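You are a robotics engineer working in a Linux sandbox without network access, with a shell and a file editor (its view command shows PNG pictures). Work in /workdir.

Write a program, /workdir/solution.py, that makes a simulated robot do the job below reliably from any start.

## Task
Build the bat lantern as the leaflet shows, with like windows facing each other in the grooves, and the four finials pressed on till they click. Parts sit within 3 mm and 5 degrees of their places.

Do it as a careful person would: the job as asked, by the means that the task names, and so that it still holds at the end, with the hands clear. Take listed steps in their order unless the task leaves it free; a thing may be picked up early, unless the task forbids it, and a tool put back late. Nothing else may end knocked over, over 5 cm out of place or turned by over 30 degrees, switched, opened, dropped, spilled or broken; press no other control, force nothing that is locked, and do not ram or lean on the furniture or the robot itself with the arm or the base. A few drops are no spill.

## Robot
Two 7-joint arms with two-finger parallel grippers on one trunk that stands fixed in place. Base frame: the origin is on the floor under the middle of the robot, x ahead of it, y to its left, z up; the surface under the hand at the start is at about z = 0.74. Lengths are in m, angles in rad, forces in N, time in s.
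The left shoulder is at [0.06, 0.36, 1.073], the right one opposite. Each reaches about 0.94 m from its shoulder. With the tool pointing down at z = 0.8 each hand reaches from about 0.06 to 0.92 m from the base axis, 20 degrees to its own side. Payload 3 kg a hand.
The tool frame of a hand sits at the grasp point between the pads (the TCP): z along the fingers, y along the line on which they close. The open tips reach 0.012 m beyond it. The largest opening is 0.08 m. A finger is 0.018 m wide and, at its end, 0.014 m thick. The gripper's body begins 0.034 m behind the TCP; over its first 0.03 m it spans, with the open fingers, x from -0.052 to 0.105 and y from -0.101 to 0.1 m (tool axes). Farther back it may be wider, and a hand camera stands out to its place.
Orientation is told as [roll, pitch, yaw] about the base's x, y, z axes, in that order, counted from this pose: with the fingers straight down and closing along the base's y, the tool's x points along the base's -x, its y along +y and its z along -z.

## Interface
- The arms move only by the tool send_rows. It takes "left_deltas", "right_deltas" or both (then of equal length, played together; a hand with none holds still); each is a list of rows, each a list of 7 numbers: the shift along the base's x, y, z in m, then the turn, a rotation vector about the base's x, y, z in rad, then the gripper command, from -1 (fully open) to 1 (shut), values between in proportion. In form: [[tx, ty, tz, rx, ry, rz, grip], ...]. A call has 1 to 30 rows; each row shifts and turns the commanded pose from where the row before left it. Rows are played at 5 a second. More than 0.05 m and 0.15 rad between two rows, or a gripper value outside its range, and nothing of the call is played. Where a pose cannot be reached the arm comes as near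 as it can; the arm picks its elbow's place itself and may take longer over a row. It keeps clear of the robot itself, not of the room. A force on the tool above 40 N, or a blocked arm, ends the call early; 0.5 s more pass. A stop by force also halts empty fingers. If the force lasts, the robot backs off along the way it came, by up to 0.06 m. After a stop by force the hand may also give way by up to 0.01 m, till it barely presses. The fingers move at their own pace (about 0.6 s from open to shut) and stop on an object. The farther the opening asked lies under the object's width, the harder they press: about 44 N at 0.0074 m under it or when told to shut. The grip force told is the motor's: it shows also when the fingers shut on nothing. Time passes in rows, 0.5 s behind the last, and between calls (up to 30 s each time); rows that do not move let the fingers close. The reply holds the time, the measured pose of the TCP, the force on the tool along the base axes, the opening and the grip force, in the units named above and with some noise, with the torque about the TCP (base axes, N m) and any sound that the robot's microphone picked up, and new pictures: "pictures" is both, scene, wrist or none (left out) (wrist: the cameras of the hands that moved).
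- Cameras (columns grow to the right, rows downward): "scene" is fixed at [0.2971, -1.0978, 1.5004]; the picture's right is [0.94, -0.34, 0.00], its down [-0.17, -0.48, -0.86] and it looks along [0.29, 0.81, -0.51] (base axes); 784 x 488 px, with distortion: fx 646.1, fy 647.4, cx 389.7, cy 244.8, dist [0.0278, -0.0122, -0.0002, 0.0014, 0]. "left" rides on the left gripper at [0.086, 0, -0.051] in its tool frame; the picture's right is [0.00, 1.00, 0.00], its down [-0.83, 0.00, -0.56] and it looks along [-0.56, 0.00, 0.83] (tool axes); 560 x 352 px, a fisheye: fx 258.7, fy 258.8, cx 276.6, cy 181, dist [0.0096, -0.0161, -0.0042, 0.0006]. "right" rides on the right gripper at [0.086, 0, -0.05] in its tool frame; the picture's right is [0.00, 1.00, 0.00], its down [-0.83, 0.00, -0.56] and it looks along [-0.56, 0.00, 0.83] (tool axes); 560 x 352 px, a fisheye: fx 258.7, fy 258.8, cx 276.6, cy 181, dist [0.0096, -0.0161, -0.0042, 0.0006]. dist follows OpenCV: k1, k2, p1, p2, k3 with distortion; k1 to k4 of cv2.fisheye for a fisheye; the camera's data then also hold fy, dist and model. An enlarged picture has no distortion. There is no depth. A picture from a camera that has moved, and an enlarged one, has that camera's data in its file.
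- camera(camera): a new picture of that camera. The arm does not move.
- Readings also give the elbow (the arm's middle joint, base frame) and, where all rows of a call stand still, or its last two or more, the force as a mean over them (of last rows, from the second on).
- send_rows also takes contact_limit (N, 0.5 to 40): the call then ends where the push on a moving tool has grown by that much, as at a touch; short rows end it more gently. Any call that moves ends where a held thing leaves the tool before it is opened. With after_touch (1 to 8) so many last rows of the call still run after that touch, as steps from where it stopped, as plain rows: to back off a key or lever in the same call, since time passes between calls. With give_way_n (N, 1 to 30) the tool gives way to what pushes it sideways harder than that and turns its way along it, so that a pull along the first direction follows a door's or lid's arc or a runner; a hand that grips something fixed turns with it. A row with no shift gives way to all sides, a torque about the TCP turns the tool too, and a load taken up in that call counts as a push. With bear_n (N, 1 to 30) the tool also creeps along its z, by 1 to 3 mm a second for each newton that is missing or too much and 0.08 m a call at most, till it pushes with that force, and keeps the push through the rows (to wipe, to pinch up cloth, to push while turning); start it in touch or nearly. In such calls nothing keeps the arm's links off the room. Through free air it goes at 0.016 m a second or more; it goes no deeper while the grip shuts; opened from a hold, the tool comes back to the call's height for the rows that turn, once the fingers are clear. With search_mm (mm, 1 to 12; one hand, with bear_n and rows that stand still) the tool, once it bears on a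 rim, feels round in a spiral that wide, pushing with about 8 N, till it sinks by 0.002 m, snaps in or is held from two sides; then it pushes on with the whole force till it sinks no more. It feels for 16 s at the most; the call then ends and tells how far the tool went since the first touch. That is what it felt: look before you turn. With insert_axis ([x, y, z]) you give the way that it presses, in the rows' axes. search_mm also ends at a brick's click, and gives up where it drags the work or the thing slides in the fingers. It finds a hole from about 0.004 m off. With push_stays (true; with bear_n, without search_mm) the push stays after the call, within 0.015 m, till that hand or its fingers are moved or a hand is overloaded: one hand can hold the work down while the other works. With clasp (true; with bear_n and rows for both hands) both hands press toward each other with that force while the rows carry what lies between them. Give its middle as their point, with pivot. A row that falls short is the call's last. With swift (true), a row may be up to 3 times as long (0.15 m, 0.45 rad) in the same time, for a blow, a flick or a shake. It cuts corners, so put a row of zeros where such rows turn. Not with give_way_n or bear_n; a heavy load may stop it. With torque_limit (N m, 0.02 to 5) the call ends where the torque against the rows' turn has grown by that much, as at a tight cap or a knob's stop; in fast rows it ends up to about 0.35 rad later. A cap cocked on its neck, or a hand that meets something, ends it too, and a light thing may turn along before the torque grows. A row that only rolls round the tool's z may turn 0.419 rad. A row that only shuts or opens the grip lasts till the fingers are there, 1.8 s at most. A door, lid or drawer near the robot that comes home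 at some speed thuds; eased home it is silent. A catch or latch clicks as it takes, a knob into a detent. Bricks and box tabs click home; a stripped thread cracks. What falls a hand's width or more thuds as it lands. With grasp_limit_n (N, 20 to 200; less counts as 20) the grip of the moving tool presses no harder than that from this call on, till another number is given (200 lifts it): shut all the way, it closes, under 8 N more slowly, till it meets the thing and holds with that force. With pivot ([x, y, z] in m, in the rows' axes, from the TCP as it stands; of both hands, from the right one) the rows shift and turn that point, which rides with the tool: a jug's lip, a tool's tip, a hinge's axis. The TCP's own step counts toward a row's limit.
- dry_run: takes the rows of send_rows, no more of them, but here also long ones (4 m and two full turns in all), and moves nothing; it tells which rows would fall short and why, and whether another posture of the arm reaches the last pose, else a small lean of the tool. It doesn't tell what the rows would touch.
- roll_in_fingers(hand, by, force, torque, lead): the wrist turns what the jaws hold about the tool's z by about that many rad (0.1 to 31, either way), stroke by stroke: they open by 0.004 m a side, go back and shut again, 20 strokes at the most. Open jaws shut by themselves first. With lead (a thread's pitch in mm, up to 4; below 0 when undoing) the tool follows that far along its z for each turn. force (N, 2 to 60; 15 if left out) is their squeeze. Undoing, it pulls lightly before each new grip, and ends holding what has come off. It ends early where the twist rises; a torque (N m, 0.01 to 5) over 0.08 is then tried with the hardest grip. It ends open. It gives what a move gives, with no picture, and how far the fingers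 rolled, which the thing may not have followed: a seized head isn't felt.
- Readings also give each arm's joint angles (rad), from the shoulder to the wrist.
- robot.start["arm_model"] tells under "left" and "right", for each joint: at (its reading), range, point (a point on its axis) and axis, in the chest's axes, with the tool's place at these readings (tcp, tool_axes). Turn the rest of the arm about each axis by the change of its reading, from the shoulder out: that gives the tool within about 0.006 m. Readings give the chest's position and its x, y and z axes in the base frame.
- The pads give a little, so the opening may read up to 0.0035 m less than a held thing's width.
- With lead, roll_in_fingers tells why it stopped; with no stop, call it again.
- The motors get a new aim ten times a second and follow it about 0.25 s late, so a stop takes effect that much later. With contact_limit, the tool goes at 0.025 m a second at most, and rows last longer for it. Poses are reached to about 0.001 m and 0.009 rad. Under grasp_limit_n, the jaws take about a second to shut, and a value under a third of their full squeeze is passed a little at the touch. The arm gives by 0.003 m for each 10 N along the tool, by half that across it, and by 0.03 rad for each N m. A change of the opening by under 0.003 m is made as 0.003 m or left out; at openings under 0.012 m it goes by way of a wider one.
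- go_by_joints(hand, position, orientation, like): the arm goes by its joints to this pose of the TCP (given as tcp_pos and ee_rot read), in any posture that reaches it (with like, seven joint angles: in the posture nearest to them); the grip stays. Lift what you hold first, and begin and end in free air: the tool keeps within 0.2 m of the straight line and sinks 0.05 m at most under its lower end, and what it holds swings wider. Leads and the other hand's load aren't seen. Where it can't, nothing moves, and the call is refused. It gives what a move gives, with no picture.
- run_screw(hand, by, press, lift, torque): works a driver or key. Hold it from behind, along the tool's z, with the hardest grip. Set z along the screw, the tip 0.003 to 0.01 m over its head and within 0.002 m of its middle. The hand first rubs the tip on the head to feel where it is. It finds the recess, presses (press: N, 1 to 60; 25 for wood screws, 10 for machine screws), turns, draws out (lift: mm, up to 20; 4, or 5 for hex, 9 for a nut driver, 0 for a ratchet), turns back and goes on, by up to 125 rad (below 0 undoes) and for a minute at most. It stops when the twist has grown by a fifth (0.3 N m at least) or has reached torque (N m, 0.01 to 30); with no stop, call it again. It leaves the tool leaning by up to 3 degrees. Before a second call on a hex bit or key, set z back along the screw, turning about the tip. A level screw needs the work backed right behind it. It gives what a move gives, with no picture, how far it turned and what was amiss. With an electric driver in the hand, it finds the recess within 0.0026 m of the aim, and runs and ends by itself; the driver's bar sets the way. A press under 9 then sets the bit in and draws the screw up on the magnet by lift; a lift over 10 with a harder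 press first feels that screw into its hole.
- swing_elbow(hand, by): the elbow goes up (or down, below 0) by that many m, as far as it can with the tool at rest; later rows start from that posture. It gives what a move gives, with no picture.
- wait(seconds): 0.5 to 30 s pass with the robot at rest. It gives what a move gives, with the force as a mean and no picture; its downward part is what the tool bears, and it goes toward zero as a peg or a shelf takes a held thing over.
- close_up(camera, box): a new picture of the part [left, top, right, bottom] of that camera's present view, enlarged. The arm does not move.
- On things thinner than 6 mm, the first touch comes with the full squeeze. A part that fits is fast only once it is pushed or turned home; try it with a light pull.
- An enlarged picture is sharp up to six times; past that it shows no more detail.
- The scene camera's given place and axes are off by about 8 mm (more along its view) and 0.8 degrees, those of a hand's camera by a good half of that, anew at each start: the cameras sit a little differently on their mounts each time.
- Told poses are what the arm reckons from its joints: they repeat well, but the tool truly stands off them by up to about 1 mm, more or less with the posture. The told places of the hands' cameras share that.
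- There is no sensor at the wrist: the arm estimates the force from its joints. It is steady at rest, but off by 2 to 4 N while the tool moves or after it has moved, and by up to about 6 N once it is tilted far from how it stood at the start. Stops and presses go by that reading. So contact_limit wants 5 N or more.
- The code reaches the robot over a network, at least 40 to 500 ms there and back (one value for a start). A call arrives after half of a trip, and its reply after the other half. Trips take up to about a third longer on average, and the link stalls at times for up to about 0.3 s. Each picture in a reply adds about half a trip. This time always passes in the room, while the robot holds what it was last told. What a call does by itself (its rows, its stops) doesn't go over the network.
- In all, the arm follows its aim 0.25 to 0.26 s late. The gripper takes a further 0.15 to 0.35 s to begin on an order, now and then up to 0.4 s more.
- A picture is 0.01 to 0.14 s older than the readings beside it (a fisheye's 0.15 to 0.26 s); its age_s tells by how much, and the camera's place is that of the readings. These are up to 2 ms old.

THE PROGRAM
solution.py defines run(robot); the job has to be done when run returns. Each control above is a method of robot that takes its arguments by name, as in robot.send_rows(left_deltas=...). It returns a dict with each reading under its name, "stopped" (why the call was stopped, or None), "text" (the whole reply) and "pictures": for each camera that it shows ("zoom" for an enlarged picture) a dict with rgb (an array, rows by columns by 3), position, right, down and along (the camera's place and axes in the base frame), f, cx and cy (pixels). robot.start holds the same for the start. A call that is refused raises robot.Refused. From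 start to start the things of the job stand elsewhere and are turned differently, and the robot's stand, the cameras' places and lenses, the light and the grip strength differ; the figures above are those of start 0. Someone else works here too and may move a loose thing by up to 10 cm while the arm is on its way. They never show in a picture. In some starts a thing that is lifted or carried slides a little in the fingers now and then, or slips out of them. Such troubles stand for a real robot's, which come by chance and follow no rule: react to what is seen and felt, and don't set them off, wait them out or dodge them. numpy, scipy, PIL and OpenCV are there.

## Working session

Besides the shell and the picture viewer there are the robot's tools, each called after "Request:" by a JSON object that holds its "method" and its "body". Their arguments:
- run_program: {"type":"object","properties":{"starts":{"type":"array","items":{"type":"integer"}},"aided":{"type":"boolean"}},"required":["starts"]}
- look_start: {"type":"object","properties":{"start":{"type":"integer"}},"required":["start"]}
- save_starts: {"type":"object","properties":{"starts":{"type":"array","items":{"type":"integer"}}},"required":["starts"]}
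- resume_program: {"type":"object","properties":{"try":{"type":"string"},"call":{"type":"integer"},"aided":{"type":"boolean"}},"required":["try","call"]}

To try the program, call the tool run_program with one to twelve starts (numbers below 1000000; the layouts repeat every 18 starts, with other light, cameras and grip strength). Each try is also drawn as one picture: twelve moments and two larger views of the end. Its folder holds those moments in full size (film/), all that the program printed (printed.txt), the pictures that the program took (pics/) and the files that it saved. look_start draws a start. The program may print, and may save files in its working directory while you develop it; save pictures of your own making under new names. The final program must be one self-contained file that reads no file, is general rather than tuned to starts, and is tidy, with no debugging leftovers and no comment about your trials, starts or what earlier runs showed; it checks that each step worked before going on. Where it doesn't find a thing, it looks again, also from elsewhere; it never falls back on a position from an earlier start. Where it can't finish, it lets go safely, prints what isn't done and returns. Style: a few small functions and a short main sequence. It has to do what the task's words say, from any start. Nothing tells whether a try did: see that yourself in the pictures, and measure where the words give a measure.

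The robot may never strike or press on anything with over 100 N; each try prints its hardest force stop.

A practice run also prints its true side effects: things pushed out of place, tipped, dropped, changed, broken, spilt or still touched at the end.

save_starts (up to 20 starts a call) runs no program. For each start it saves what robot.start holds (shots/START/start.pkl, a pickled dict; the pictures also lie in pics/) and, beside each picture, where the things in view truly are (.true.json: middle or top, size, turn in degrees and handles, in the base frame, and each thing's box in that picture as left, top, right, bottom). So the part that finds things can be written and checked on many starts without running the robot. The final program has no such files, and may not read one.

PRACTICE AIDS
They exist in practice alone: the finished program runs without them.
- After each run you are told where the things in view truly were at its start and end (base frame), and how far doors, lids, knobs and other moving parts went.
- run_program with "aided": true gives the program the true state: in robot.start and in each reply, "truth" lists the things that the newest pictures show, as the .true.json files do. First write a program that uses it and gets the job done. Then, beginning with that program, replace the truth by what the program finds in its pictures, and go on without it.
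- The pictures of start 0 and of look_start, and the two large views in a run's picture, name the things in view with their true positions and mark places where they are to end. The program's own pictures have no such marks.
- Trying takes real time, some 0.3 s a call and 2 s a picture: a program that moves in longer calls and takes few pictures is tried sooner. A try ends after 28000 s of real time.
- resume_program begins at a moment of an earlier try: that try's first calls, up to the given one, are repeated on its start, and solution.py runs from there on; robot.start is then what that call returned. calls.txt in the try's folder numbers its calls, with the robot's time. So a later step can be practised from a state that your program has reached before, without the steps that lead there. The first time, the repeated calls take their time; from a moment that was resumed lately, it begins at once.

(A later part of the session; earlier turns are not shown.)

```bash
cd /workdir; cat src/c_see.py src/d_arm.py
```

```text
# ---------------------------------------------------------------- seeing

class View:
    """A picture with the place of its camera, and what is known to block the sight in it."""

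    def __init__(self, picture, mount=np.eye(4), screens=()):
        self.lens, self.screens = picture, list(screens)
        axes = np.column_stack([picture[axis] for axis in ("right", "down", "along")])
        self.told = pose(picture["position"], Rotation.from_matrix(axes).as_rotvec())
        self.camera = self.told @ mount
        self.light = cv2.GaussianBlur((np.asarray(picture["rgb"], np.float32) / 255) ** 2.2, (0, 0), 0.8) + 0.001
        self.size = np.array(self.light.shape[1::-1])
        self.cache = {}

    def pixels(self, points, camera=None):
        return lens_pixels(self.lens, moved(inv(self.camera if camera is None else camera), points))

    def sees(self, points, things):
        """Which points lie in the picture and behind none of the things, given as (shape, pose)."""
        pixels, eye = self.pixels(points), self.camera[:3, 3]
        seen = ((pixels > 4) & (pixels < self.size - 5)).all(1)
        rays = unit(points - eye)
        seen &= rays @ self.camera[:3, 2] > 0.5
        for shape, place in self.screens + list(things):
            middle = moved(place, shape.middle) - eye
            near = seen & (norm(np.cross(rays, middle), axis=1) < shape.radius)
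            if near.any():
                seen[near] = ~shape.hides(moved(inv(place), points[near]), moved(inv(place), eye))
        return seen

    def edge_maps(self, blur):
        """For eight directions across an edge, how surely there is such an edge at each pixel."""
        if blur not in self.cache:
            smooth = cv2.GaussianBlur(16 * self.light ** 0.25, (0, 0), blur / 2)
            slope_x, slope_y = (cv2.Sobel(smooth, -1, *order, scale=(1 + blur) / 12) for order in ((1, 0), (0, 1)))
            xx, xy, yy = (np.einsum("ijk,ijk->ij", *pair) for pair in
                          ((slope_x, slope_x), (slope_x, slope_y), (slope_y, slope_y)))
            maps = []
            for angle in np.arange(8) * np.pi / 8:
                across = xx * np.cos(angle) ** 2 + xy * np.sin(2 * angle) + yy * np.sin(angle) ** 2
                sureness = (across / (xx + yy + 0.05)) ** 4
                maps.append(cv2.GaussianBlur(sureness.astype(np.float32), (0, 0), blur / 2))
            self.cache[blur] = np.array(maps)
        return self.cache[blur]


def lens_pixels(lens, points):
    """Where points, given in a camera's own axes, fall in its picture."""
    flat = points[..., :2] / np.maximum(points[..., 2:], 1e-4)
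    if lens.get("model") == "fisheye":
        angle = np.arctan(norm(flat, axis=-1, keepdims=True))
        flat = unit(flat) * angle * np.polyval([*lens["dist"][::-1], 1], angle ** 2)
    elif "dist" in lens:
        flat = flat * np.polyval([lens["dist"][1], lens["dist"][0], 1], (flat ** 2).sum(-1, keepdims=True))
    return flat * (lens["f"], lens.get("fy", lens["f"])) + (lens["cx"], lens["cy"])


def sample(image, pixels):
    return cv2.remap(image, np.asarray(pixels, np.float32), None, cv2.INTER_LINEAR, borderMode=cv2.BORDER_REPLICATE)


def outline(view, shape, place, others, frame):
    """The shape's visible edge points: pixels, directions across, and pixel motion per step of the frame."""
    facing = np.einsum("ijk,ik->ij", shape.normals, unit(moved(inv(place), view.camera[:3, 3]) - shape.points))
    chosen = np.flatnonzero((facing.min(1) * facing.max(1) < 0) | shape.drawn & (facing.max(1) > 0.12))
    hiders = [(shape, place), *others] if len(shape.bodies) > 1 else others
    chosen = chosen[view.sees(moved(place, shape.points[chosen]), hiders)]
    points = moved(place, shape.points[chosen])
    pixels = view.pixels(points)
    slopes = np.stack([view.pixels(points + 1e-5 * axis) - pixels for axis in (X, Y, Z)], axis=2) / 1e-5
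    along = np.einsum("ijk,ik->ij", slopes, shape.tangents[chosen] @ place[:3, :3].T)
    turning = np.cross((points - frame[:3, 3])[:, None], slopes)
    motion = np.concatenate([slopes @ frame[:3, :3], turning @ frame[:3, :3]], axis=2)
    return pixels, unit(along[:, ::-1] * (1, -1)), motion, chosen


def edge_offsets(view, pixels, across, reach):
    """How far across each edge point the picture's edge lies, and how distinct it is (0 to 1)."""
    steps = np.arange(-reach - 1, reach + 1.01, 0.5)
    line = pixels[:, None] + steps[:, None] * across[:, None]
    along = across[:, None, ::-1] * (1, -1)
    profile = sum(sample(view.light, line + side * along) for side in (-1, 0, 1)) / 3
    slope = norm((profile[:, 2:] - profile[:, :-2]) / profile.mean(1, keepdims=True) ** 0.7, axis=2)
    before, peak, after = slope[:, :-2], slope[:, 1:-1], slope[:, 2:]
    merit = peak * ((peak >= before) & (peak > after)) * np.exp(-(steps[2:-2] / reach) ** 2)
    best = (np.arange(len(pixels)), merit.argmax(1))
    fine = 0.25 * (after - before)[best] / np.maximum((2 * peak - before - after)[best], 1e-6)
    return steps[2:-2][best[1]] + fine.clip(-0.5, 0.5), merit[best] ** 2 / (merit[best] ** 2 + 0.025 ** 2)


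def nudged(place, frame, step):
    return frame @ pose(step[:3], step[3:]) @ inv(frame) @ place


def rough_fit(shape, guess, views, spread, others, frame):
    """A random search, narrowed round by round, for the step that lays most edges on the pictures' edges."""
    step, cloud = np.zeros(6), RANDOM.normal(size=(1500, 6)) * spread
    for blur in (5, 5, 3, 3, 1.5):
        matches = [np.zeros((1, len(cloud)))]
        for view in views:
            pixels, across, motion, _ = outline(view, shape, nudged(guess, frame, step), others, frame)
            few = RANDOM.permutation(len(pixels))[:300]
            spots = (pixels[few, :, None] + motion[few] @ cloud.T).round().astype(int)
            direction = np.round(np.arctan2(across[few, 1], across[few, 0]) / np.pi * 8).astype(int) % 8
            matches.append(view.edge_maps(blur)[direction[:, None], spots[:, 1].clip(0, view.size[1] - 1),
                                                spots[:, 0].clip(0, view.size[0] - 1)])
        scores = np.concatenate(matches).mean(0) - 0.008 * (((step + cloud) / spread) ** 2).sum(1)
        leaders = cloud[np.argsort(-scores)[:30]]
        step, leaders = step + leaders[0], leaders - leaders[0]
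        cloud = np.r_[leaders, np.repeat(leaders, 20, 0) + RANDOM.normal(size=(600, 6)) * spread * blur / 20]
    return step


def fit(shape, guess, views, spread, others=(), frame=None):
    """The pose near the guess that matches the pictures best, and the share of its edges that show in them.

    The spread tells how far off the guess may be, in mm and degrees along the axes of the frame.
    """
    frame = pose(guess[:3, 3]) if frame is None else frame
    spread = np.array(spread) * np.repeat([MM, DEG], 3)
    step, shares = rough_fit(shape, guess, views, spread, others, frame), [0]
    for reach in (5, 4, 3, 3, 2, 2, 2):
        normal, pull, shares = np.diag(spread ** -2), -step / spread ** 2, []
        for view in views:
            pixels, across, motion, _ = outline(view, shape, nudged(guess, frame, step), others, frame)
            if len(pixels) > 10:
                offsets, sureness = edge_offsets(view, pixels, across, reach)
                slopes = np.einsum("ij,ijk->ik", across, motion)
                weights = sureness * (1 - (offsets / reach) ** 2).clip(0) ** 2 * min(4, 150 / len(pixels))
                normal, pull = normal + slopes.T * weights @ slopes, pull + slopes.T * weights @ offsets
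                shares += list(sureness * (abs(offsets) < 1.2))
        step = step + np.linalg.solve(normal, pull)
    return nudged(guess, frame, step), np.mean(shares or [0])


def fit_near_or_far(shape, guess, views, near, far, others, frame=None):
    """Fits with a small spread, and with a large one where that matches clearly better."""
    fits = [fit(shape, guess, views, near, others, frame)]
    fits += [fit(shape, guess, views, far, others, frame) for _ in range(2) if fits[0][1] < 0.85]
    best = max(fits, key=lambda found: found[1])
    return best if best[1] > fits[0][1] + 0.06 else fits[0]


def tints(view, points):
    """The colours at points, as logarithms of red over green, green over blue, and green."""
    red, green, blue = np.moveaxis(np.log(sample(view.light, view.pixels(points))), -1, 0)
    return np.stack([red - green, green - blue, green], -1)


def table_field(view, things, height):
    """A grid of points over the table, and which of them the camera sees well."""
    field = np.stack(np.meshgrid(np.arange(0.3, 1.05, 0.002), np.arange(-0.6, 0.65, 0.002), [height]), -1)[:, :, 0]
    rays = unit(field - view.camera[:3, 3])
    seen = view.sees(field.reshape(-1, 3), things).reshape(field.shape[:2])
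    return field, seen & (rays[..., 2] < -0.55) & (rays @ view.camera[:3, 2] > 0.65)


def mat_tint(view, height):
    """The mat's colour in this camera: it is the least red of the large areas."""
    field, seen = table_field(view, [], height)
    colours = tints(view, field)[seen]
    low, high = np.percentile(colours[:, 0], [4, 16])
    return np.median(colours[(colours[:, 0] > low) & (colours[:, 0] < high)], axis=0)


def coloured(view, kind, points, mat):
    """Which points show a kind's colour rather than that of the mat, the wood or another kind."""
    palette = [kind.tint, (0, 0, 0), (0, 0, -1), (0.49, 0.51, 0.3), (0.49, 0.51, -0.7)] + [k.tint for k in KINDS.values()]
    colours = tints(view, points) - mat
    return np.argmin([norm((colours - tint) * (1, 1, 0.3), axis=-1) for tint in palette], axis=0) == 0


def colour_spots(view, kind, things, height, mat):
    """Points of a level plane where the picture shows a kind's colour and none of the known things."""
    field, seen = table_field(view, things, height)
    mask = (seen & coloured(view, kind, field, mat)).astype(np.uint8)
    for operation in (cv2.MORPH_OPEN, cv2.MORPH_CLOSE):
        mask = cv2.morphologyEx(mask, operation, np.ones((3, 3)))
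    count, labels = cv2.connectedComponents(mask)
    spots = [field[labels == label] for label in range(1, count)]
    face = np.prod(np.sort(2 * kind.shape.half)[1:]) / 0.002 ** 2
    return [spot.mean(0) for spot in sorted(spots, key=len, reverse=True) if 0.1 * face < len(spot) < 6 * face]


def best_rest(views, kind, spot, floor, things):
    """How a part lies or leans at a spot of the first picture, and how well that matches."""
    shape, eye, fits = kind.shape, views[0].camera[:3, 3], []
    for rest in kind.rests:
        for yaw in range(0, 360 if tilt(rest) > 1 else 360 // kind.turns, 30):
            guess = spin(Z, yaw) @ rest @ pose(-shape.middle)
            height = floor - lowest([(shape, guess)])
            middle = pose(eye + (spot - eye) * (height - eye[2]) / (spot[2] - eye[2]))
            fits.append(fit(shape, middle @ guess, views[:1], (6, 6, 1.5, 3, 3, 10), things, middle))
    fits = [fit_near_or_far(shape, place, views, (2, 2, 1.5, 4, 4, 3), (7, 7, 10, 10, 10, 5), things,
                            pose(moved(place, shape.middle)))
            for place, _ in sorted(fits, key=lambda found: -found[1])[:3]]
    place, share = max(fits, key=lambda found: found[1])
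    rise, ray = floor - lowest([(shape, place)]), place[:3, 3] - eye
    return pose(ray * rise / ray[2] * (abs(rise) < 2.5 * MM)) @ place, share


# ---------------------------------------------------------------- the arms

FINGER = Shape([block(9, 7, -6, 12, 0, 7), np.r_[rectangle(9, 7, -6, 0, 9), rectangle(11, 10, -34, 0, 17)]], spacing=3)
PALM = Shape([np.r_[rectangle(24, 100, -34), block(32, 100, -100, -50)], block(13, 18, -77, -43, -39),
              np.array([(x, y, z) for x, z in ((85, -45), (106, -64), (84, -80), (30, -90), (30, -70)) for y in (-22, 22)]),
              lathed((-260, 48), (-100, 48))], spacing=4)
PAD_EDGES = (([(7.2, 42, 11.2), (7.2, 50.7, 11.2), (8.6, 49.9, -5.2)], X),
             ([(7.6, 48.6, -5.5), (-8.6, 48.6, -5.5), (-8.6, 42, -5.5)], -Z))
OPEN_PADS = Shape([], [(np.array(line) * (1, side, 1), normal) for line, normal in PAD_EDGES for side in (1, -1)], 0.3)
WIDEST = 0.08


class Trouble(Exception):
    """A step did not go as it should."""


def hand(tool, opening):
    return [(FINGER, tool @ spin(Z, side) @ pose(Y * opening / 2)) for side in (0, 180)] + [(PALM, tool)]


class Arm:
    """One arm with its gripper and camera. While it holds a part, part.place is tool @ hold."""

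    def __init__(self, robot, side):
        self.robot, self.side, self.sign = robot, side, 1 if side == "left" else -1
        self.grip, self.part, self.hold, self.width = -1.0, None, None, 0
        self.mount, self.mat = np.eye(4), None
        self.read(robot.start)
        model = robot.start["arm_model"][side]
        self.axes, self.pivots = unit(np.array(model["axis"])), np.add(model["point"], robot.start["chest position"])
        self.first_joints, self.first_tool = self.joints, self.tool
        self.limits = np.array(model["range"]) + (0.12, -0.12)
        self.limits[[3, 5], 0] = 0.65, 0.25
        self.lens = robot.start["pictures"][side]
        self.eye = inv(self.tool) @ View(self.lens).told

    def read(self, reply):
        turn = Rotation.from_euler("xyz", reply[f"{self.side}_ee_rot"]).as_rotvec()
        self.tool = pose(reply[f"{self.side}_tcp_pos"], turn) @ DOWN
        self.joints, self.opening = np.array(reply[f"{self.side}_joint angles"]), reply[f"{self.side}_opening"]

    def forward(self, joints):
        """The tool's pose at these joint angles, and each joint's axis and pivot."""
        motion, axes, pivots = np.eye(4), [], []
        for axis, pivot, angle in zip(self.axes, self.pivots, joints - self.first_joints):
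            axes.append(motion[:3, :3] @ axis)
            pivots.append(moved(motion, pivot))
            turn = pose(turn=axis * angle)
            turn[:3, 3] = pivot - turn[:3, :3] @ pivot
            motion = motion @ turn
        return motion @ self.first_tool, np.array(axes), np.array(pivots)

    def posture(self, goal):
        """Joint angles, well inside their ranges and with the elbow up, that reach a pose; else None."""
        joints = np.array([0, 0.2, 0, 1.9, 0, 0.9, 0])
        joints[6] = step_between(self.forward(joints)[0], goal)[3:] @ self.axes[6]
        for _ in range(25):
            tool, axes, pivots = self.forward(joints)
            error = step_between(tool, goal)
            if norm(error) < 1e-3:
                joints[6] = (joints[6] - self.limits[6, 0]) % (2 * np.pi) + self.limits[6, 0]
                return joints if ((joints > self.limits[:, 0]) & (joints < self.limits[:, 1])).all() else None
            slopes = np.c_[np.cross(axes, tool[:3, 3] - pivots), axes].T * (1, 1, 0, 1, 1, 1, 1)
            change = slopes.T @ np.linalg.solve(slopes @ slopes.T + 1e-4 * np.eye(6), error)
            joints += change / max(1, 2.5 * norm(change))
        return None

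    def solids(self, tool):
        return hand(tool, self.opening) + ([(self.part.shape, tool @ self.hold)] if self.part else [])

    def play(self, waypoints, stride=0.04, rests=1, **options):
        """Moves straight through the poses. Gives the last reply."""
        rows = []
        for start, goal in zip([self.tool, *waypoints], waypoints):
            step = step_between(start, goal)
            count = int(max(norm(step[:3]) / stride, norm(step[3:]) / 0.14) + 0.99) or 1
            rows += [[*(step / count).tolist(), self.grip]] * count
        rows += [[0.0] * 6 + [self.grip]] * rests
        for first in range(0, len(rows), 30):
            reply = self.robot.send_rows(**{f"{self.side}_deltas": rows[first:first + 30]}, **options)
            self.read(reply)
            if self.part and self.opening < self.width / 2:
                part, self.part = self.part, None
                part.last_seen = self.tool[:3, 3]
                raise Trouble(f"the {part.kind.name} slipped out of the fingers")
            if reply["stopped"]:
                break
        return reply

    def set_opening(self, opening):
        self.grip = float(1 - 2 * min(opening, WIDEST) / WIDEST)
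        self.play([])

    def settle(self, goal, tip, tolerance):
        """Comes down to a pose again and again, till a point of the tool is sideways where it should be."""
        for _ in range(4):
            if self.play([raised(goal, 3 * MM), goal], 4 * MM, contact_limit=10)["stopped"]:
                return False
            if norm((moved(self.tool, tip) - moved(goal, tip))[:2]) < tolerance:
                break
        return True

    def travel(self, goal, things):
        """Goes up, across at the least height that clears the things, and down to the goal."""
        joints = self.posture(goal)
        if joints is None:
            raise Trouble(f"the {self.side} arm cannot reach that far")
        count = int(max(norm(goal[:3, 3] - self.tool[:3, 3]) / 0.04, abs(joints - self.joints).max() / 0.12)) + 1
        path = np.array([self.forward(between)[0] for between in np.linspace(self.joints, joints, count + 1)])
        path[0], path[-1] = self.tool, goal
        path[:, :3, 3] = np.linspace(self.tool[:3, 3], goal[:3, 3], count + 1)
        for height in np.arange(path[:, 2, 3].min(), 1.1, 0.02):
            path[:, 2, 3] = path[:, 2, 3].clip(height)
            if count == 1 or all(gap(self.solids(tool), things) > 0.015 for tool in path):
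                break
        stopped = self.play([*path[int(path[0, 2, 3] == self.tool[2, 3]):], goal])["stopped"]
        if stopped or norm(step_between(self.tool, goal) * np.repeat([10, 1], 3)) > 0.06:
            raise Trouble(f"the {self.side} arm did not arrive: {stopped}")

    def viewpoint(self, target, distance, heading, slant):
        """The tool pose from which the camera sees a target, slanted from straight above."""
        tool = spin(Z, heading * self.sign) @ spin(Y, 34 - slant) @ DOWN
        return pose(target - moved(tool @ self.eye, Z * distance)) @ tool

    def look(self, points=None):
        """The camera's whole view, or a close-up of the points."""
        if points is None:
            picture = self.robot.camera(camera=self.side)["pictures"][self.side]
        else:
            size = np.array(self.lens["rgb"].shape[1::-1])
            pixels = lens_pixels(self.lens, moved(inv(self.tool @ self.eye @ self.mount), points)).clip(0, size)
            half = np.clip(np.ptp(pixels, axis=0).max() / 2 + 20, 47, size[1] / 2)
            middle = ((pixels.min(0) + pixels.max(0)) / 2).clip(half, size - half)
            box = np.r_[middle - half, middle + half].round().astype(int).tolist()
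            picture = self.robot.close_up(camera=self.side, box=box)["pictures"]["zoom"]
        view = View(picture, self.mount)
        self.tool = view.told @ inv(self.eye)
        view.screens = self.solids(self.tool)[:2]
        return view

    def calibrate(self, base, things):
        """Finds how the camera sits on the hand, from its own pads and the base. Gives the base's pose."""
        self.set_opening(WIDEST)
        views = [self.look(moved(self.tool, pad)) for pad in np.split(OPEN_PADS.corners[OPEN_PADS.corners[:, 1].argsort()], 2)]
        for view in views:
            view.screens = []
        found, share = fit(OPEN_PADS, self.tool, views, (4, 4, 4, 0.7, 0.7, 0.7))
        pads = [(view, moved(self.tool, OPEN_PADS.corners), view.pixels(moved(found, OPEN_PADS.corners)))
                for view in views if share > 0.5]
        sights, top = [], rectangle(56, 56, 16)[:4] * MM

        def misfit(x):
            mount, corners = pose(x[:3], x[3:6]), moved(base @ pose(x[6:9], Z * x[9]), top)
            errors = [x[:10] / (0.005, 0.005, 0.005, 0.01, 0.01, 0.01, 0.05, 0.05, 0.001, 0.1), x[10:] / 0.0004]
            errors += [(view.pixels(points, view.told @ mount) - pixels) / 3 for view, points, pixels in pads]
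            errors += [(view.pixels(corners + slack, view.told @ mount) - pixels) / 0.3
                       for (view, pixels), slack in zip(sights, x[10:].reshape(-1, 3))]
            return np.concatenate([error.ravel() for error in errors])

        x = least_squares(misfit, np.zeros(19), x_scale=MM).x
        for distance, heading, slant in ((0.33, 0, 40), (0.26, -80, 25), (0.22, 20, 25)):
            self.mount, guess = pose(x[:3], x[3:6]), base @ pose(x[6:9], Z * x[9])
            self.travel(self.viewpoint(moved(guess, top).mean(0), distance, heading, slant), things)
            view = self.look(moved(guess, top))
            found, share = fit(BASE, guess, [view], (6, 6, 3, 0.7, 0.7, 2))
            if share > 0.5:
                sights.append((view, view.pixels(moved(found, top))))
                x = least_squares(misfit, x, x_scale=MM).x
        if len(sights) < 2:
            raise Trouble("the base is not where it was seen")
        self.mount = pose(x[:3], x[3:6])
        return base @ pose(x[6:9], Z * x[9])
```

```bash
cd /workdir; cat src/e_plan.py; cat dev/logx.py
```

```text
# ---------------------------------------------------------------- planning

Plan = namedtuple("Plan", "cost arm turn grip goal seats")
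SLACK = 10 * MM


def grasp(place, shape, grip):
    """The tool pose for a grip, raised till the fingertips clear what the part rests on; None if too high."""
    site = place @ grip.site
    tool = site @ pose(-3.5 * MM * Z)
    tips = lowest(hand(tool, grip.width + SLACK)[:2])
    tool = raised(tool, max(0, lowest([(shape, place)]) + 1.2 * MM - tips))
    x, y, z = moved(inv(tool), site[:3, 3])
    return tool if abs(x) < 6.8 * MM and abs(y) < 3 * MM and z < 10.4 * MM else None


def awkwardness(arm, tools):
    """A first guess at how hard tool poses are for an arm: leaning, twisted or far away."""
    heading = np.arctan2(-tools[..., 1, 0], -tools[..., 0, 0]) + arm.sign * 30 * DEG
    reach = norm(tools[..., :2, 3] - 0.2 * tools[..., :2, 2] - arm.pivots[0, :2], axis=-1)
    return (tilt(tools) / 25) ** 2 + 0.2 * (1 - np.cos(heading)) + (reach / 0.8) ** 6 + 30 * tools[..., 2, 1] ** 2


def crowding(arm, tool, opening, things, floor, lift):
    """How tight it is to bring the hand straight down to a pose; infinite where it can't be done."""
    room = lowest([(PALM, tool)]) - floor - 2 * MM
    for height in (0, 0.015, 0.03, 0.06, 0.1):
        room = gap(hand(raised(tool, height), opening), things, min(room, 0.015)) if room > MM else 0
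    postures = [arm.posture(raised(tool, height)) for height in (0, lift) if room > MM]
    if not postures or any(joints is None for joints in postures):
        return np.inf
    wrist = arm.forward(postures[0])[2][4:5]
    clear = all(shape.distance(moved(inv(place), wrist))[0] > 0.075 for shape, place in things)
    return 5 * MM / room + postures[0][4] ** 2 / 4 if clear and wrist[0, 2] > floor + 0.08 else np.inf


def best_plan(arms, part, goals, things, floor):
    """The easiest way to take a part to one of the goals, given as (pose, cost, whether it is the seat)."""
    places, costs, seats = (np.array(column) for column in zip(*goals))
    options = []
    for grip, yaw in product(part.kind.grips, range(0, 360, 360 // part.kind.turns)):
        place = part.place @ spin(Z, yaw)
        tool = grasp(place, part.shape, grip)
        if tool is not None and tool[2, 2] < -0.6 and abs(tool[2, 1]) < 0.45:
            puts = places @ inv(place) @ tool
            allowed = (puts[:, 2, 2] < np.where(seats & (part.shape is FINIAL), -0.93, -0.6)) & (abs(puts[:, 2, 1]) < 0.3)
            for arm in arms if allowed.any() else []:
                guesses = np.where(allowed, costs + awkwardness(arm, puts), np.inf) + awkwardness(arm, tool) + grip.cost
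                options.append((guesses, arm, spin(Z, yaw), grip, tool, puts))
    best = Plan(np.inf, *[None] * 5)
    for guesses, arm, turn, grip, tool, puts in sorted(options, key=lambda option: option[0].min()):
        if guesses.min() + 0.7 >= best.cost:
            break
        opening = min(grip.width + SLACK, WIDEST)
        taking = crowding(arm, tool, opening, things + [(part.shape, part.place)], lowest([(part.shape, part.place)]), 0.055)
        for index in np.argsort(guesses)[:16]:
            if guesses[index] + taking + 0.35 >= best.cost:
                break
            early = early_release(part, grip) if seats[index] else 0
            lift = part.kind.depth + 0.025 - early
            cost = guesses[index] + taking + crowding(arm, raised(puts[index], early), opening, things,
                                                      floor(places[index, :3, 3]), lift)
            if cost < best.cost:
                best = Plan(cost, arm, turn, grip, places[index], seats[index])
    return best if best.arm else None


def early_release(part, grip):
    """A window held by its edges has to be let go above its seat, before the fingers meet the pins."""
    return 0.036 if grip.width > 0.06 else 0


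# ======== development logging
import builtins, traceback, time, os, re, pickle
_LOG = open('log.txt', 'w'); _S = dict(n=0, truth=[], clock=0, depth=0, quiet=0)
def L(*a): builtins.print('%6.1f' % _S['clock'], *a, file=_LOG); _LOG.flush()
def print(*a): L('PRINT', *a); builtins.print(*a)
_N = {id(v): k for k, v in list(globals().items()) if isinstance(v, Shape)}
def _r(v, d=1): return np.round(np.asarray(v, float), d).tolist()
def _show(T): return '%s rpy%s' % (_r(T[:3, 3] / MM), _r(Rotation.from_matrix(T[:3, :3]).as_euler('xyz', degrees=True)))
def _d(a, b): s = step_between(a, b); return '%s %s' % (_r(s[:3] / MM, 2), _r(s[3:] / DEG, 2))
def _overlay(view, shape, place, others, text):
    im = np.ascontiguousarray(np.asarray(view.lens['rgb'])[:, :, ::-1]).copy()
    px, ac, _, _ = outline(view, shape, place, others, np.eye(4))
    if len(px):
        off, s = edge_offsets(view, px, ac, 2)
        for p, o, ss in zip(px, off, s):
            cv2.circle(im, tuple(np.round(p * 16).astype(int).tolist()), 8, (0, 255, 0) if abs(o) < 1.2 and ss > 0.5 else (255, 0, 255), -1, cv2.LINE_AA, 4)
    cv2.putText(im, '%d %s' % (_S['n'], text), (4, 16), 0, 0.55, (0, 255, 255), 2)
    return cv2.resize(im, (im.shape[1] * 560 // im.shape[0], 560))
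_TN = dict(BASE='lantern base', CANDLE='pillar candle', POST='grooved post', BAT='bat window', STAR='star window', FRAME='top frame', FINIAL='finial', ROOF='lantern roof')
def _truth(shape, place):
    c = moved(place, shape.middle); ts = [t for t in _S['truth'] if t['name'] == _TN.get(_N.get(id(shape), 'BASE'))]
    if not ts: return ''
    t = min(ts, key=lambda t: norm(t['centre'] - c)); return 'TRUTH d%s yaw %s tilt %s' % (_r((c - t['centre']) / MM), t['yaw'], t['tilt'])
_fit = fit
def _dump(name, thing):
    with open(name, 'ab') as f: pickle.dump(thing, f)
def _names(things): return [(_N[id(s)], p) for s, p in things]
def _view(v): return dict(key=(_r(v.lens['position'], 4), round(v.lens['cx'], 1), round(v.lens['cy'], 1)), camera=v.camera, screens=_names(v.screens))
def _shares(shape, place, views, others):
    out = []
    for view in views:
        px, ac, _, _ = outline(view, shape, place, others, np.eye(4))
        if len(px) > 10:
            off, s = edge_offsets(view, px, ac, 2); out.append('%.2f/%d' % ((s * (abs(off) < 1.2)).mean(), len(px)))
        else: out.append('-')
    return ' '.join(out)
def _report(tag, shape, guess, place, share, views, others):
    _S['n'] += 1
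    cv2.imwrite('f%03d.jpg' % _S['n'], np.hstack([_overlay(v, shape, place, others, '%s %.2f' % (_N.get(id(shape)), share)) for v in views]), [1, 85])
    L('   %s#%d' % (tag, _S['n']), _N.get(id(shape), 'LANTERN'), 'sh %.2f (%s)' % (share, _shares(shape, place, views, others)), 'moved', _d(guess, place), 'at', _show(place), _truth(shape, place))
def fit(shape, guess, views, spread, others=(), frame=None):
    place, share = _fit(shape, guess, views, spread, others, frame)
    if not _S['quiet']: _report('fit', shape, guess, place, share, views, others)
    return place, share
def _quiet(f, *a):
    _S['quiet'] += 1
    try: return f(*a)
    finally: _S['quiet'] -= 1
_nof = fit_near_or_far
def fit_near_or_far(shape, guess, views, near, far, others, frame=None):
    place, share = _quiet(_nof, shape, guess, views, near, far, others, frame)
    if not _S['quiet']:
        _report('nof', shape, guess, place, share, views, others)
        if id(shape) in _N: _dump('fits.pkl', dict(n=_S['n'], who=traceback.extract_stack()[-3].name, shape=_N[id(shape)], guess=guess, views=[_view(v) for v in views], near=near, far=far, others=_names(others), frame=frame, place=place, share=share, truth=_S['truth']))
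    return place, share
_best_rest = best_rest
def best_rest(views, kind, spot, floor, things):
    place, share = _quiet(_best_rest, views, kind, spot, floor, things)
    _report('rest', kind.shape, place, place, share, views, things)
    _dump('fits.pkl', dict(n=_S['n'], who='rest', shape=_N[id(kind.shape)], kind=kind.name, views=[_view(v) for v in views], spot=spot, floor=floor, others=_names(things), place=place, share=share, truth=_S['truth']))
    return place, share
class _Robot:
    def __init__(self, robot): self._r = robot; self.start = robot.start; self.Refused = robot.Refused; _S['truth'] = robot.start.get('truth', [])
    def __getattr__(self, name):
        def call(**kw):
            reply = getattr(self._r, name)(**kw)
            _S['calls'] = _S.get('calls', 0) + 1
            _S['clock'] = reply.get('clock', _S['clock']); _S['truth'] = reply.get('truth') or _S['truth']
            extra = [l for l in reply['text'].split('\n') if re.search('sound|hear|click|thud|since|slid|slip', l) and 'truth' not in l]
            if extra: L('      TEXT', [e[:200] for e in extra])
            return reply
        return call
_play = Arm.play
def _logged_play(self, waypoints, stride=0.04, rests=1, **options):
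    reply = _play(self, waypoints, stride, rests, **options)
    if options or reply['stopped'] or (waypoints and norm(step_between(waypoints[-1], self.tool)[:3]) > 0.002):
        L('      play', self.side[0], options, 'err', _d(waypoints[-1], self.tool) if waypoints else '', 'z %.1f' % (self.tool[2, 3] / MM), 'F', reply[self.side + '_wrist_force'], 'w', self.opening, (reply['stopped'] or '')[:95])
    return reply
Arm.play = _logged_play
def _wrap(cls, name, before=None, after=None):
    inner = getattr(cls, name)
    def outer(self, *a, **k):
        if before: L(name, before(self, *a, **k))
        out = inner(self, *a, **k)
        if after: L('  ->', name, after(self, out, *a, **k))
        return out
    setattr(cls, name, outer)
def _plan(part, pl):
    if pl is None: return 'NONE ' + part.kind.name
    tool = grasp(part.place @ pl.turn, part.shape, pl.grip); put = pl.goal @ inv(part.place @ pl.turn) @ tool
    f = lambda t: '%d/%d' % (np.arctan2(-t[1, 0], -t[0, 0]) / DEG, np.copysign(tilt(t), t[2, 0]))
    return f"{part.kind.name} w{pl.grip.width/MM:.0f} {pl.arm.side} {f(tool)}>{f(put)} {'seat' if pl.seats else 'aside'} cost {pl.cost:.1f} goal {_r(pl.goal[:3,3]/MM,0)}"
_bplan = Bench.plan
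def _logged_plan(self, part, seat=True, things=None):
    o = _bplan(self, part, seat, things)
    if traceback.extract_stack()[-2].name != 'shut_in_later': L('  -> plan', _plan(part, o))
    return o
Bench.plan = _logged_plan
def _state(s, p):
    arms = [{k: (v if k != 'lens' else {**v, 'rgb': np.asarray(v['rgb']).shape}) for k, v in vars(a).items() if k not in ('robot', 'part')} for a in s.arms]
    parts = [dict(place=q.place, last_seen=q.last_seen, seated=q.seated, tries=q.tries - (q is p)) for q in s.parts]
    _dump('states.pkl', dict(call=_S['calls'], arms=arms, parts=parts, board=s.board, working=[s.arms.index(a) for a in s.working], name=p.kind.name))
    return '=========== %s #%d try %d call %d' % (p.kind.name, s.parts.index(p), p.tries, _S['calls'])
_wrap(Bench, 'advance', lambda s, p, *a, **k: _state(s, p))
_wrap(Bench, 'search', lambda s, ps, *a: [p.kind.name for p in ps])
_wrap(Bench, 'pick', None, lambda s, o, *a: 'w %.4f' % o.arm.opening)
_wrap(Bench, 'aim', None, lambda s, o, arm, *a: 'goal ' + _show(o) + ' hold ' + _show(arm.hold))
_wrap(Bench, 'push_in', None, lambda s, o, arm, goal: '%s off %s' % (o, _d(goal, arm.tool @ arm.hold)))
_wrap(Bench, 'slide_in', None, lambda s, o, arm, goal, *a: '%s off %s' % (o, _d(goal, arm.tool @ arm.hold)))
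_wrap(Arm, 'settle', None, lambda s, o, goal, tip, tol: _r((moved(s.tool, tip) - moved(goal, tip)) / MM, 2))
_wrap(Arm, 'calibrate', None, lambda s, o, *a: 'mount ' + _show(s.mount) + ' base ' + _show(o) + _truth(BASE, o))
_run = run
def run(robot):
    t0 = time.time()
    try: _run(_Robot(robot))
    except Exception: L(traceback.format_exc()); builtins.print(traceback.format_exc()[-700:])
    L('END real %.0f s cpu %.0f' % (time.time() - t0, time.process_time()))
```

```bash
cd /workdir; cat src/f_job.py
```

```text
# ---------------------------------------------------------------- the job

TABLE_MIDDLE = np.array([0.66, 0, 0.746])
LOOKOUTS = [((-0.03, 0.17), 0.38, 0, 22), ((0.05, 0.12), 0.33, -70, 25), ((0.1, 0.08), 0.3, 0, 10),
            ((-0.18, 0.15), 0.36, 0, 5), ((0, 0.38), 0.34, 0, 25), ((0.08, 0.25), 0.3, 50, 25)]
SURE = 0.55


class Bench:
    """What is known of the table, and the steps that are done on it."""

    def __init__(self, robot):
        self.robot, self.arms = robot, [Arm(robot, side) for side in ("left", "right")]
        self.parts = lantern_parts()
        self.base, self.board, self.working = self.parts[0], None, list(self.arms)

    def things(self, *left_out):
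        fixed = [] if self.board is None else [(BOARD, self.board), (BACKDROP, self.board)]
        return fixed + [(part.shape, part.place) for part in self.parts if part.place is not None and part not in left_out]

    def floor(self, point):
        """The height of the base, the mat or the table under a point."""
        if self.board is None:
            return TABLE_MIDDLE[2]
        if abs(moved(inv(self.base.place), point)[:2]).max() < BASE.half[0]:
            return self.board[2, 3] + 2 * BASE.half[2]
        x, y, _ = moved(inv(self.board), point) / MM
        return self.board[2, 3] - (0 if x > -140 and abs(y) < 360 else 6 * MM)

    def use(self, arm):
        """Takes any other arm aside, to where its camera watches the work."""
        for other in self.working:
            if other is not arm:
                other.travel(other.viewpoint(TABLE_MIDDLE + 0.12 * Z, 0.56, -50, 66), self.things())
        self.working = [arm] if arm else []

    def fit_lantern(self, view, guess, near, far, held=()):
        """The base's pose by a picture of all that is seated, or None if that does not show."""
        seated = [part for part in self.parts if part.seated]
        lantern = joined([(part.shape, inv(self.base.place) @ part.place) for part in seated])
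        place, share = fit_near_or_far(lantern, guess, [view], near, far, self.things(*seated) + list(held))
        return place if share > SURE else None

    def side_views(self, arm, points):
        """Close-ups by the arm that watches, set right by where the lantern shows in them."""
        views = [other.look(np.concatenate([points] + [part.corners() for part in self.parts if part.seated]))
                 for other in self.arms if other is not arm and self.base.seated]
        for view in views:
            view.screens += arm.solids(arm.tool)[:3]
            place = self.fit_lantern(view, self.base.place, (1.5, 1.5, 1.5, 0.05, 0.05, 0.2), (3, 3, 3, 0.05, 0.05, 0.3),
                                     arm.solids(arm.tool)[3:])
            if place is not None:
                view.camera = self.base.place @ inv(place) @ view.camera
        return views

    def lantern_views(self, arm, points):
        """Close-ups of the lantern and the points by both arms. Follows the lantern, if it has moved."""
        seated = [part for part in self.parts if part.seated]
        view = arm.look(np.concatenate([points] + [part.corners() for part in seated]))
        level = at(*self.base.place[:2, 3] / MM, self.board[2, 3] / MM, yaw_of(self.base.place))
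        place = self.fit_lantern(view, level, (2, 2, 0.3, 0.1, 0.1, 1), (8, 8, 0.3, 0.1, 0.1, 6), arm.solids(arm.tool)[3:])
        motion = np.eye(4) if place is None else place @ inv(self.base.place)
        for part in seated:
            part.place = motion @ part.place
        return [view] + self.side_views(arm, points)

    def views(self, near=None):
        """Takes the hands to one lookout after another, first to some that face a given point."""
        middle = TABLE_MIDDLE if self.board is None else self.board[:3, 3]
        arms = sorted(self.arms, key=lambda arm: arm not in self.working)
        tools = [(arm, arm.viewpoint(near * (1, 1, 0) + middle * Z, 0.3, heading, 22))
                 for arm in arms for heading in (0, -80) if near is not None]
        tools += [(arm, arm.viewpoint(middle + (x, y * arm.sign, 0), *angle)) for (x, y), *angle in LOOKOUTS for arm in arms]
        for arm, tool in tools:
            if arm.posture(tool) is not None and gap(hand(tool, 0), self.things()) > 0.02:
                self.use(arm)
                arm.set_opening(0)
                arm.travel(tool, self.things())
                view = arm.look()
                arm.mat = mat_tint(view, middle[2]) if arm.mat is None else arm.mat
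                yield arm, view

    def recognise(self, arm, kind, spot):
        """The pose of a part of this kind at a spot of its colour, or None if a close look shows none."""
        around = spot + block(1, 1, -1, 1) * kind.shape.radius
        views = [arm.look(around)] + self.side_views(arm, around)
        place, share = best_rest(views, kind, spot, self.floor(spot), self.things())
        inside = moved(place, 0.75 * kind.shape.cloud + 0.25 * kind.shape.middle)
        shown = coloured(views[0], kind, inside[None], arm.mat)[0] & views[0].sees(inside, self.things())
        taken = any(shape.distance(moved(inv(there) @ place, [kind.shape.middle]))[0] < 0 for shape, there in self.things())
        return place if share > SURE + 0.1 and shown.mean() > 0.25 and not taken else None

    def search(self, parts, near=None):
        """Finds parts by their colour and shape, from as many lookouts as it takes."""
        for arm, view in self.views(near):
            for kind in KINDS.values():
                missing = [part for part in parts if part.kind is kind and part.place is None]
                known = self.things(*[self.base] * (kind.shape is not FRAME))
                spots = colour_spots(view, kind, known, TABLE_MIDDLE[2] + 0.008, arm.mat) if missing else []
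                for spot in spots[:7]:
                    if missing[-1].place is None:
                        next(part for part in missing if part.place is None).place = self.recognise(arm, kind, spot)
            if all(part.place is not None for part in parts):
                return
        raise Trouble("not found: " + ", ".join(part.kind.name for part in parts if part.place is None))

    def survey(self):
        """Finds the base, sets up the cameras on it, then finds the holders and the loose parts."""
        self.use(None)
        self.search([self.base])
        base = at(*self.base.place[:2, 3] / MM, TABLE_MIDDLE[2] / MM, (yaw_of(self.base.place) + 45) % 90 - 45)
        for arm in self.arms:
            self.use(arm)
            base = arm.calibrate(base, self.things())
        self.base.place, self.base.seated = base, True
        views = [view for _, view in islice(self.views(), 2)]
        fits = [fit(BOARD, base, views, (wide, wide, 0.3, 0.05, 0.05, wide / 5), self.things()) for wide in (5, 50, 50, 50)]
        self.board = max(fits, key=lambda found: found[1])[0]
        for part in self.parts:
            if part.holder is not None:
                part.place = self.board @ part.holder
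        for shapes in ((CANDLE, ROOF), (FINIAL,)):
            self.search([part for part in self.parts if part.shape in shapes])

    def refit(self, part, views, near, far, held=()):
        """Sets a part's pose by pictures, if it shows in them."""
        place, share = fit_near_or_far(part.shape, part.place, views, near, far, self.things(part) + list(held))
        if share > SURE:
            part.place = place
        return share > SURE

    def seat_of(self, part):
        """Where a part belongs, going by where the parts that bear it really stand."""
        planned = np.array([point for _, point in part.supports]) * MM
        found = np.array([moved(bearer.place @ inv(bearer.seat), point) for (bearer, _), point in zip(part.supports, planned)])
        yaw = np.angle(np.vdot(*[(points - points.mean(0)) @ (1, 1j, 0) for points in (planned, found)]))
        return pose(found.mean(0), Z * yaw) @ pose(-planned.mean(0)) @ part.seat

    def free_spots(self, near, things):
        """Three roomy spots, away from the lantern, that both arms reach."""
        spots = moved(self.board, np.array(list(product((-190, *range(-100, 131, 30)), range(-320, 321, 40), [0]))) * MM)
        spots[:, 2] = [self.floor(spot) for spot in spots]
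        room = np.min([shape.distance(moved(inv(place), spots + 0.01 * Z)) for shape, place in things], axis=0)
        merit = np.minimum(room, 0.07) + np.minimum(norm(spots - self.base.place[:3, 3], axis=1), 0.18)
        merit -= np.max([norm(spots - arm.pivots[0], axis=1) for arm in self.arms], axis=0) / 8
        merit -= norm(spots - near, axis=1) / 30
        for _ in range(3):
            spot = spots[merit.argmax()]
            merit -= norm(spots - spot, axis=1) < 0.1
            yield spot

    def spare_places(self, part, things):
        """Goals on free spots: standing, or lying with the top away from the robot."""
        attitudes = [(rest @ spin(Z, yaw), 20) for rest in part.kind.rests[1:] for yaw in (0, 180)]
        leans = {CANDLE: (-15, 0, 15), FINIAL: (-15, 0, 15), ROOF: (-15, 0, 15), POST: (0,), FRAME: (0,)}.get(part.shape, ())
        attitudes += [(spin(Z, yaw) @ spin(Y, lean), abs(lean) / 15 + (12 if tilt(part.place) < 30 else 5))
                      for yaw in range(0, 360, 30) for lean in leans]
        return [(resting(part.shape, attitude, spot), cost, False)
                for spot in self.free_spots(part.place[:3, 3], things) for attitude, cost in attitudes]

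    def plan(self, part, seat=True, things=None):
        things = things or self.things(part)
        goals = [(self.seat_of(part) @ spin(Z, yaw), 0, True) for yaw in range(0, 360, 360 // part.kind.turns) if seat]
        return best_plan(self.arms, part, goals + self.spare_places(part, things), things, self.floor)

    def shut_in_later(self, part):
        """Whether a finial lies where it is easier to take now than once the lantern stands."""
        if part.shape is not FINIAL or part.place is None or tilt(part.place) < 30 or part.tries > 1:
            return False
        walls = [other for other in self.parts if other.shape not in (FINIAL, ROOF)]
        later = self.plan(part, False, self.things(part, *walls) + [(w.shape, self.base.place @ w.seat) for w in walls])
        if later and later.cost < 25:
            return False
        now = self.plan(part, False)
        return now is not None and (later is None or now.cost < later.cost - 2)

    def pick(self, part, seat):
        """Hovers over a part, looks whether it is still there, and lifts it. Gives the plan."""
        for _ in range(4):
            if part.place is None:
                self.search([part], part.last_seen)
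            plan = self.plan(part, seat)
            if plan is None:
                raise Trouble(f"no way to grasp the {part.kind.name}")
            arm, expected = plan.arm, part.place
            self.use(arm)
            arm.set_opening(plan.grip.width + SLACK)
            arm.travel(raised(grasp(part.place @ plan.turn, part.shape, plan.grip), 0.055), self.things())
            views = [arm.look(part.corners())] + (self.side_views(arm, part.corners()) if part.shape in (BAT, STAR) else [])
            if not self.refit(part, views, (3, 3, 0.8, 2, 2, 4), (5, 5, 0.8, 3, 3, 8)):
                part.lose()
                continue
            tool = grasp(part.place @ plan.turn, part.shape, plan.grip)
            if tool is not None and apart(part.shape, part.place, expected) < 5 * MM:
                break
        else:
            raise Trouble(f"the {part.kind.name} is not where it was seen")
        if arm.settle(raised(tool, 8 * MM), np.zeros(3), 0.8 * MM):
            arm.play([tool], 2 * MM, contact_limit=8)
        if arm.tool[2, 3] > tool[2, 3] + 2.5 * MM:
            raise Trouble(f"the fingers met something beside the {part.kind.name}")
        arm.set_opening(0)
        arm.play([])
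        if not plan.grip.width / 2 < arm.opening < plan.grip.width + 1.5 * MM:
            raise Trouble(f"the {part.kind.name} is not between the fingers")
        arm.part, arm.width, arm.hold = part, arm.opening, inv(tool) @ part.place @ plan.turn
        arm.hold[:3, 3] += moved(inv(arm.tool), tool[:3, 3]) * (1, 0, 1)
        part.lose()
        arm.play([raised(arm.tool, 0.02)], 5 * MM)
        return plan

    def check_hold(self, arm, views):
        """Sees how the part sits in the fingers now."""
        place, _ = fit_near_or_far(arm.part.shape, arm.tool @ arm.hold, views, (1.2, 0.4, 1.2, 0.7, 1.5, 0.7),
                                   (5, 0.7, 5, 1, 8, 1), self.things(), arm.tool)
        arm.hold = inv(arm.tool) @ place

    def aim(self, arm, turn):
        """Hovers over the seat, looks at the part and at what will bear it. Gives the part's goal."""
        part = arm.part
        bearers = list(dict.fromkeys(bearer for bearer, _ in part.supports))
        arm.travel(raised(self.seat_of(part), part.kind.depth + 0.025) @ turn @ inv(arm.hold), self.things())
        held = moved(arm.tool @ arm.hold, part.shape.corners)
        views = self.lantern_views(arm, np.concatenate([held] + [bearer.corners() for bearer in bearers]))
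        self.check_hold(arm, views)
        for bearer in bearers:
            if bearer is not self.base:
                self.refit(bearer, views, (0.7, 0.7, 0.4, 0.7, 0.7, 1.5), (1.5, 1.5, 1, 2, 2, 2), arm.solids(arm.tool)[3:])
        return self.seat_of(part) @ turn

    def lower(self, arm, goal, force):
        """Lowers the held part till it bears with a force. Tells how high over its goal it stops, and the reply."""
        way = (arm.tool @ arm.hold)[2, 3] - goal[2, 3] + (4 + 0.35 * force) * MM
        reply = arm.play([raised(arm.tool, -way)], MM, contact_limit=force)
        return (arm.tool @ arm.hold)[2, 3] - goal[2, 3], reply

    def push_in(self, arm, goal):
        """Lowers the held part straight into its seat, feeling for the way in if it lands on the rim."""
        depth = arm.part.kind.depth
        if not arm.settle(raised(goal @ inv(arm.hold), depth + 2.5 * MM), arm.hold[:3, 3], 0.4 * MM):
            return False
        left, reply = self.lower(arm, goal, 7)
        if left > depth - 2.5 * MM and arm.part.shape is not FRAME:
            arm.play([], rests=3, bear_n=10, search_mm=3, insert_axis=[0, 0, -1])
            left, reply = self.lower(arm, goal, 7)
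        if left > depth - 2.5 * MM:
            return False
        if arm.part.shape is FINIAL:
            for force in (20, 32):
                if "click" not in reply["text"]:
                    left, reply = self.lower(arm, goal, force)
        elif left > 2 * MM:
            left, reply = self.lower(arm, goal, 12)
        return left < 2.5 * MM

    def slide_in(self, arm, goal, early, attempt):
        """Puts one corner of the held window into its groove, then the other, and slides it down."""
        aside = (0, 0.5, -0.5)[attempt % 3]
        rim = raised(goal, arm.part.kind.depth)
        tools = [rim @ at(x, aside, z) @ spin(Y, roll) @ inv(arm.hold) for x, z, roll in
                 ((-1.5, 4.4, 4), (-1.5, -0.8, 4), (1.2, -0.8, 4), (1.2, -6, 4), (0, -12, 0))]
        if not arm.settle(tools[0], arm.hold[:3, 3], 0.5 * MM) or arm.play(tools[1:], MM, contact_limit=7)["stopped"]:
            return False
        tool = raised(goal @ inv(arm.hold), early)
        arm.play([raised(tool, 5 * MM)], 4 * MM, contact_limit=10)
        if arm.tool[2, 3] < tool[2, 3] + 8 * MM:
            arm.play([raised(tool, 0 if early else -3 * MM)], MM, contact_limit=8)
        return arm.tool[2, 3] < tool[2, 3] + 5 * MM

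    def let_go(self, arm, expected, near, far):
        """Opens the fingers, rises and looks where the part has come to rest."""
        part, arm.part = arm.part, None
        part.place = expected
        arm.set_opening(arm.width + SLACK)
        arm.play([raised(arm.tool, 0.02), raised(arm.tool, 0.05)], 0.01)
        on_base = self.floor(expected[:3, 3]) > self.board[2, 3]
        views = self.lantern_views(arm, part.corners()) if on_base else [arm.look(part.corners())]
        if not self.refit(part, views, near, far):
            part.lose()
            raise Trouble(f"the {part.kind.name} did not stay where it was put")

    def insert(self, plan):
        arm, part = plan.arm, plan.arm.part
        turn, early = inv(self.seat_of(part)) @ plan.goal, early_release(part, plan.grip)
        for attempt in range(6):
            goal = self.aim(arm, turn)
            if self.slide_in(arm, goal, early, attempt) if part.shape in (BAT, STAR) else self.push_in(arm, goal):
                self.let_go(arm, goal @ inv(turn), (1, 1, 1, 1, 1, 2), (2, 2, 4 + early / MM / 3, 3, 3, 3))
                part.seated = apart(part.shape, part.place, self.seat_of(part)) < 3.5 * MM
                if not part.seated:
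                    raise Trouble(f"the {part.kind.name} is not home")
                return
            arm.play([raised(arm.tool, goal[2, 3] + part.kind.depth + 0.025 - (arm.tool @ arm.hold)[2, 3])], 5 * MM)
        raise Trouble(f"the {part.kind.name} does not go in")

    def put_aside(self, arm, goal):
        """Sets the held part down on the mat."""
        part = arm.part
        arm.travel(raised(goal, 0.03) @ inv(arm.hold), self.things())
        held = moved(arm.tool @ arm.hold, part.shape.corners)
        self.check_hold(arm, [arm.look(held)] + self.side_views(arm, held))
        tool = goal @ inv(arm.hold)
        floor = lowest([(part.shape, goal)])
        tool = raised(tool, floor + 0.7 * MM - lowest(hand(tool, arm.width + SLACK) + arm.solids(tool)[3:]))
        arm.play([raised(tool, 6 * MM)], 0.01)
        arm.play([tool], 1.5 * MM, contact_limit=7)
        rest = pose(goal[:3, 3], np.cross(goal[:3, 2], Z) * (tilt(goal) < 30)) @ pose(-goal[:3, 3]) @ goal
        self.let_go(arm, raised(rest, floor - lowest([(part.shape, rest)])), (3, 3, 0.5, 1, 1, 5), (6, 6, 0.5, 1, 1, 10))

    def advance(self, part, seat=True):
        """Takes a part to its seat, or else to where it can be grasped better."""
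        plan = self.pick(part, seat)
        if plan.seats:
            self.insert(plan)
        else:
            self.put_aside(plan.arm, plan.goal)

    def recover(self):
        """Sets down whatever is held, and lifts the hands clear."""
        for arm in self.working:
            with suppress(Trouble, self.robot.Refused):
                if arm.part:
                    held = arm.tool @ arm.hold
                    self.put_aside(arm, resting(arm.part.shape, held, next(self.free_spots(held[:3, 3], self.things()))))
            if arm.part:
                arm.part.last_seen, arm.part = arm.tool[:3, 3], None
            arm.set_opening(arm.opening + SLACK)
            arm.play([raised(arm.tool, max(0, 0.96 - arm.tool[2, 3]))], 0.01)

    def next_part(self):
        """The least tried part of the leaflet's first unfinished step."""
        waiting = [part for part in self.parts if not part.seated]
        return min((part for part in waiting if part.kind is waiting[0].kind), key=lambda part: part.tries // 4, default=None)


def run(robot):
    bench = Bench(robot)
    bench.survey()
    while (part := bench.next_part()) and part.tries < 8:
        early = [other for other in bench.parts if part.shape not in (FINIAL, ROOF) and bench.shut_in_later(other)]
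        part = early[0] if early else part
        part.tries += 1
        try:
            bench.advance(part, seat=not early)
        except (Trouble, robot.Refused) as trouble:
            print(trouble)
            bench.recover()
    bench.use(None)
    missing = [part.kind.name for part in bench.parts if not part.seated]
    print("Not done: " + ", ".join(missing) if missing else "The lantern is built.")
```

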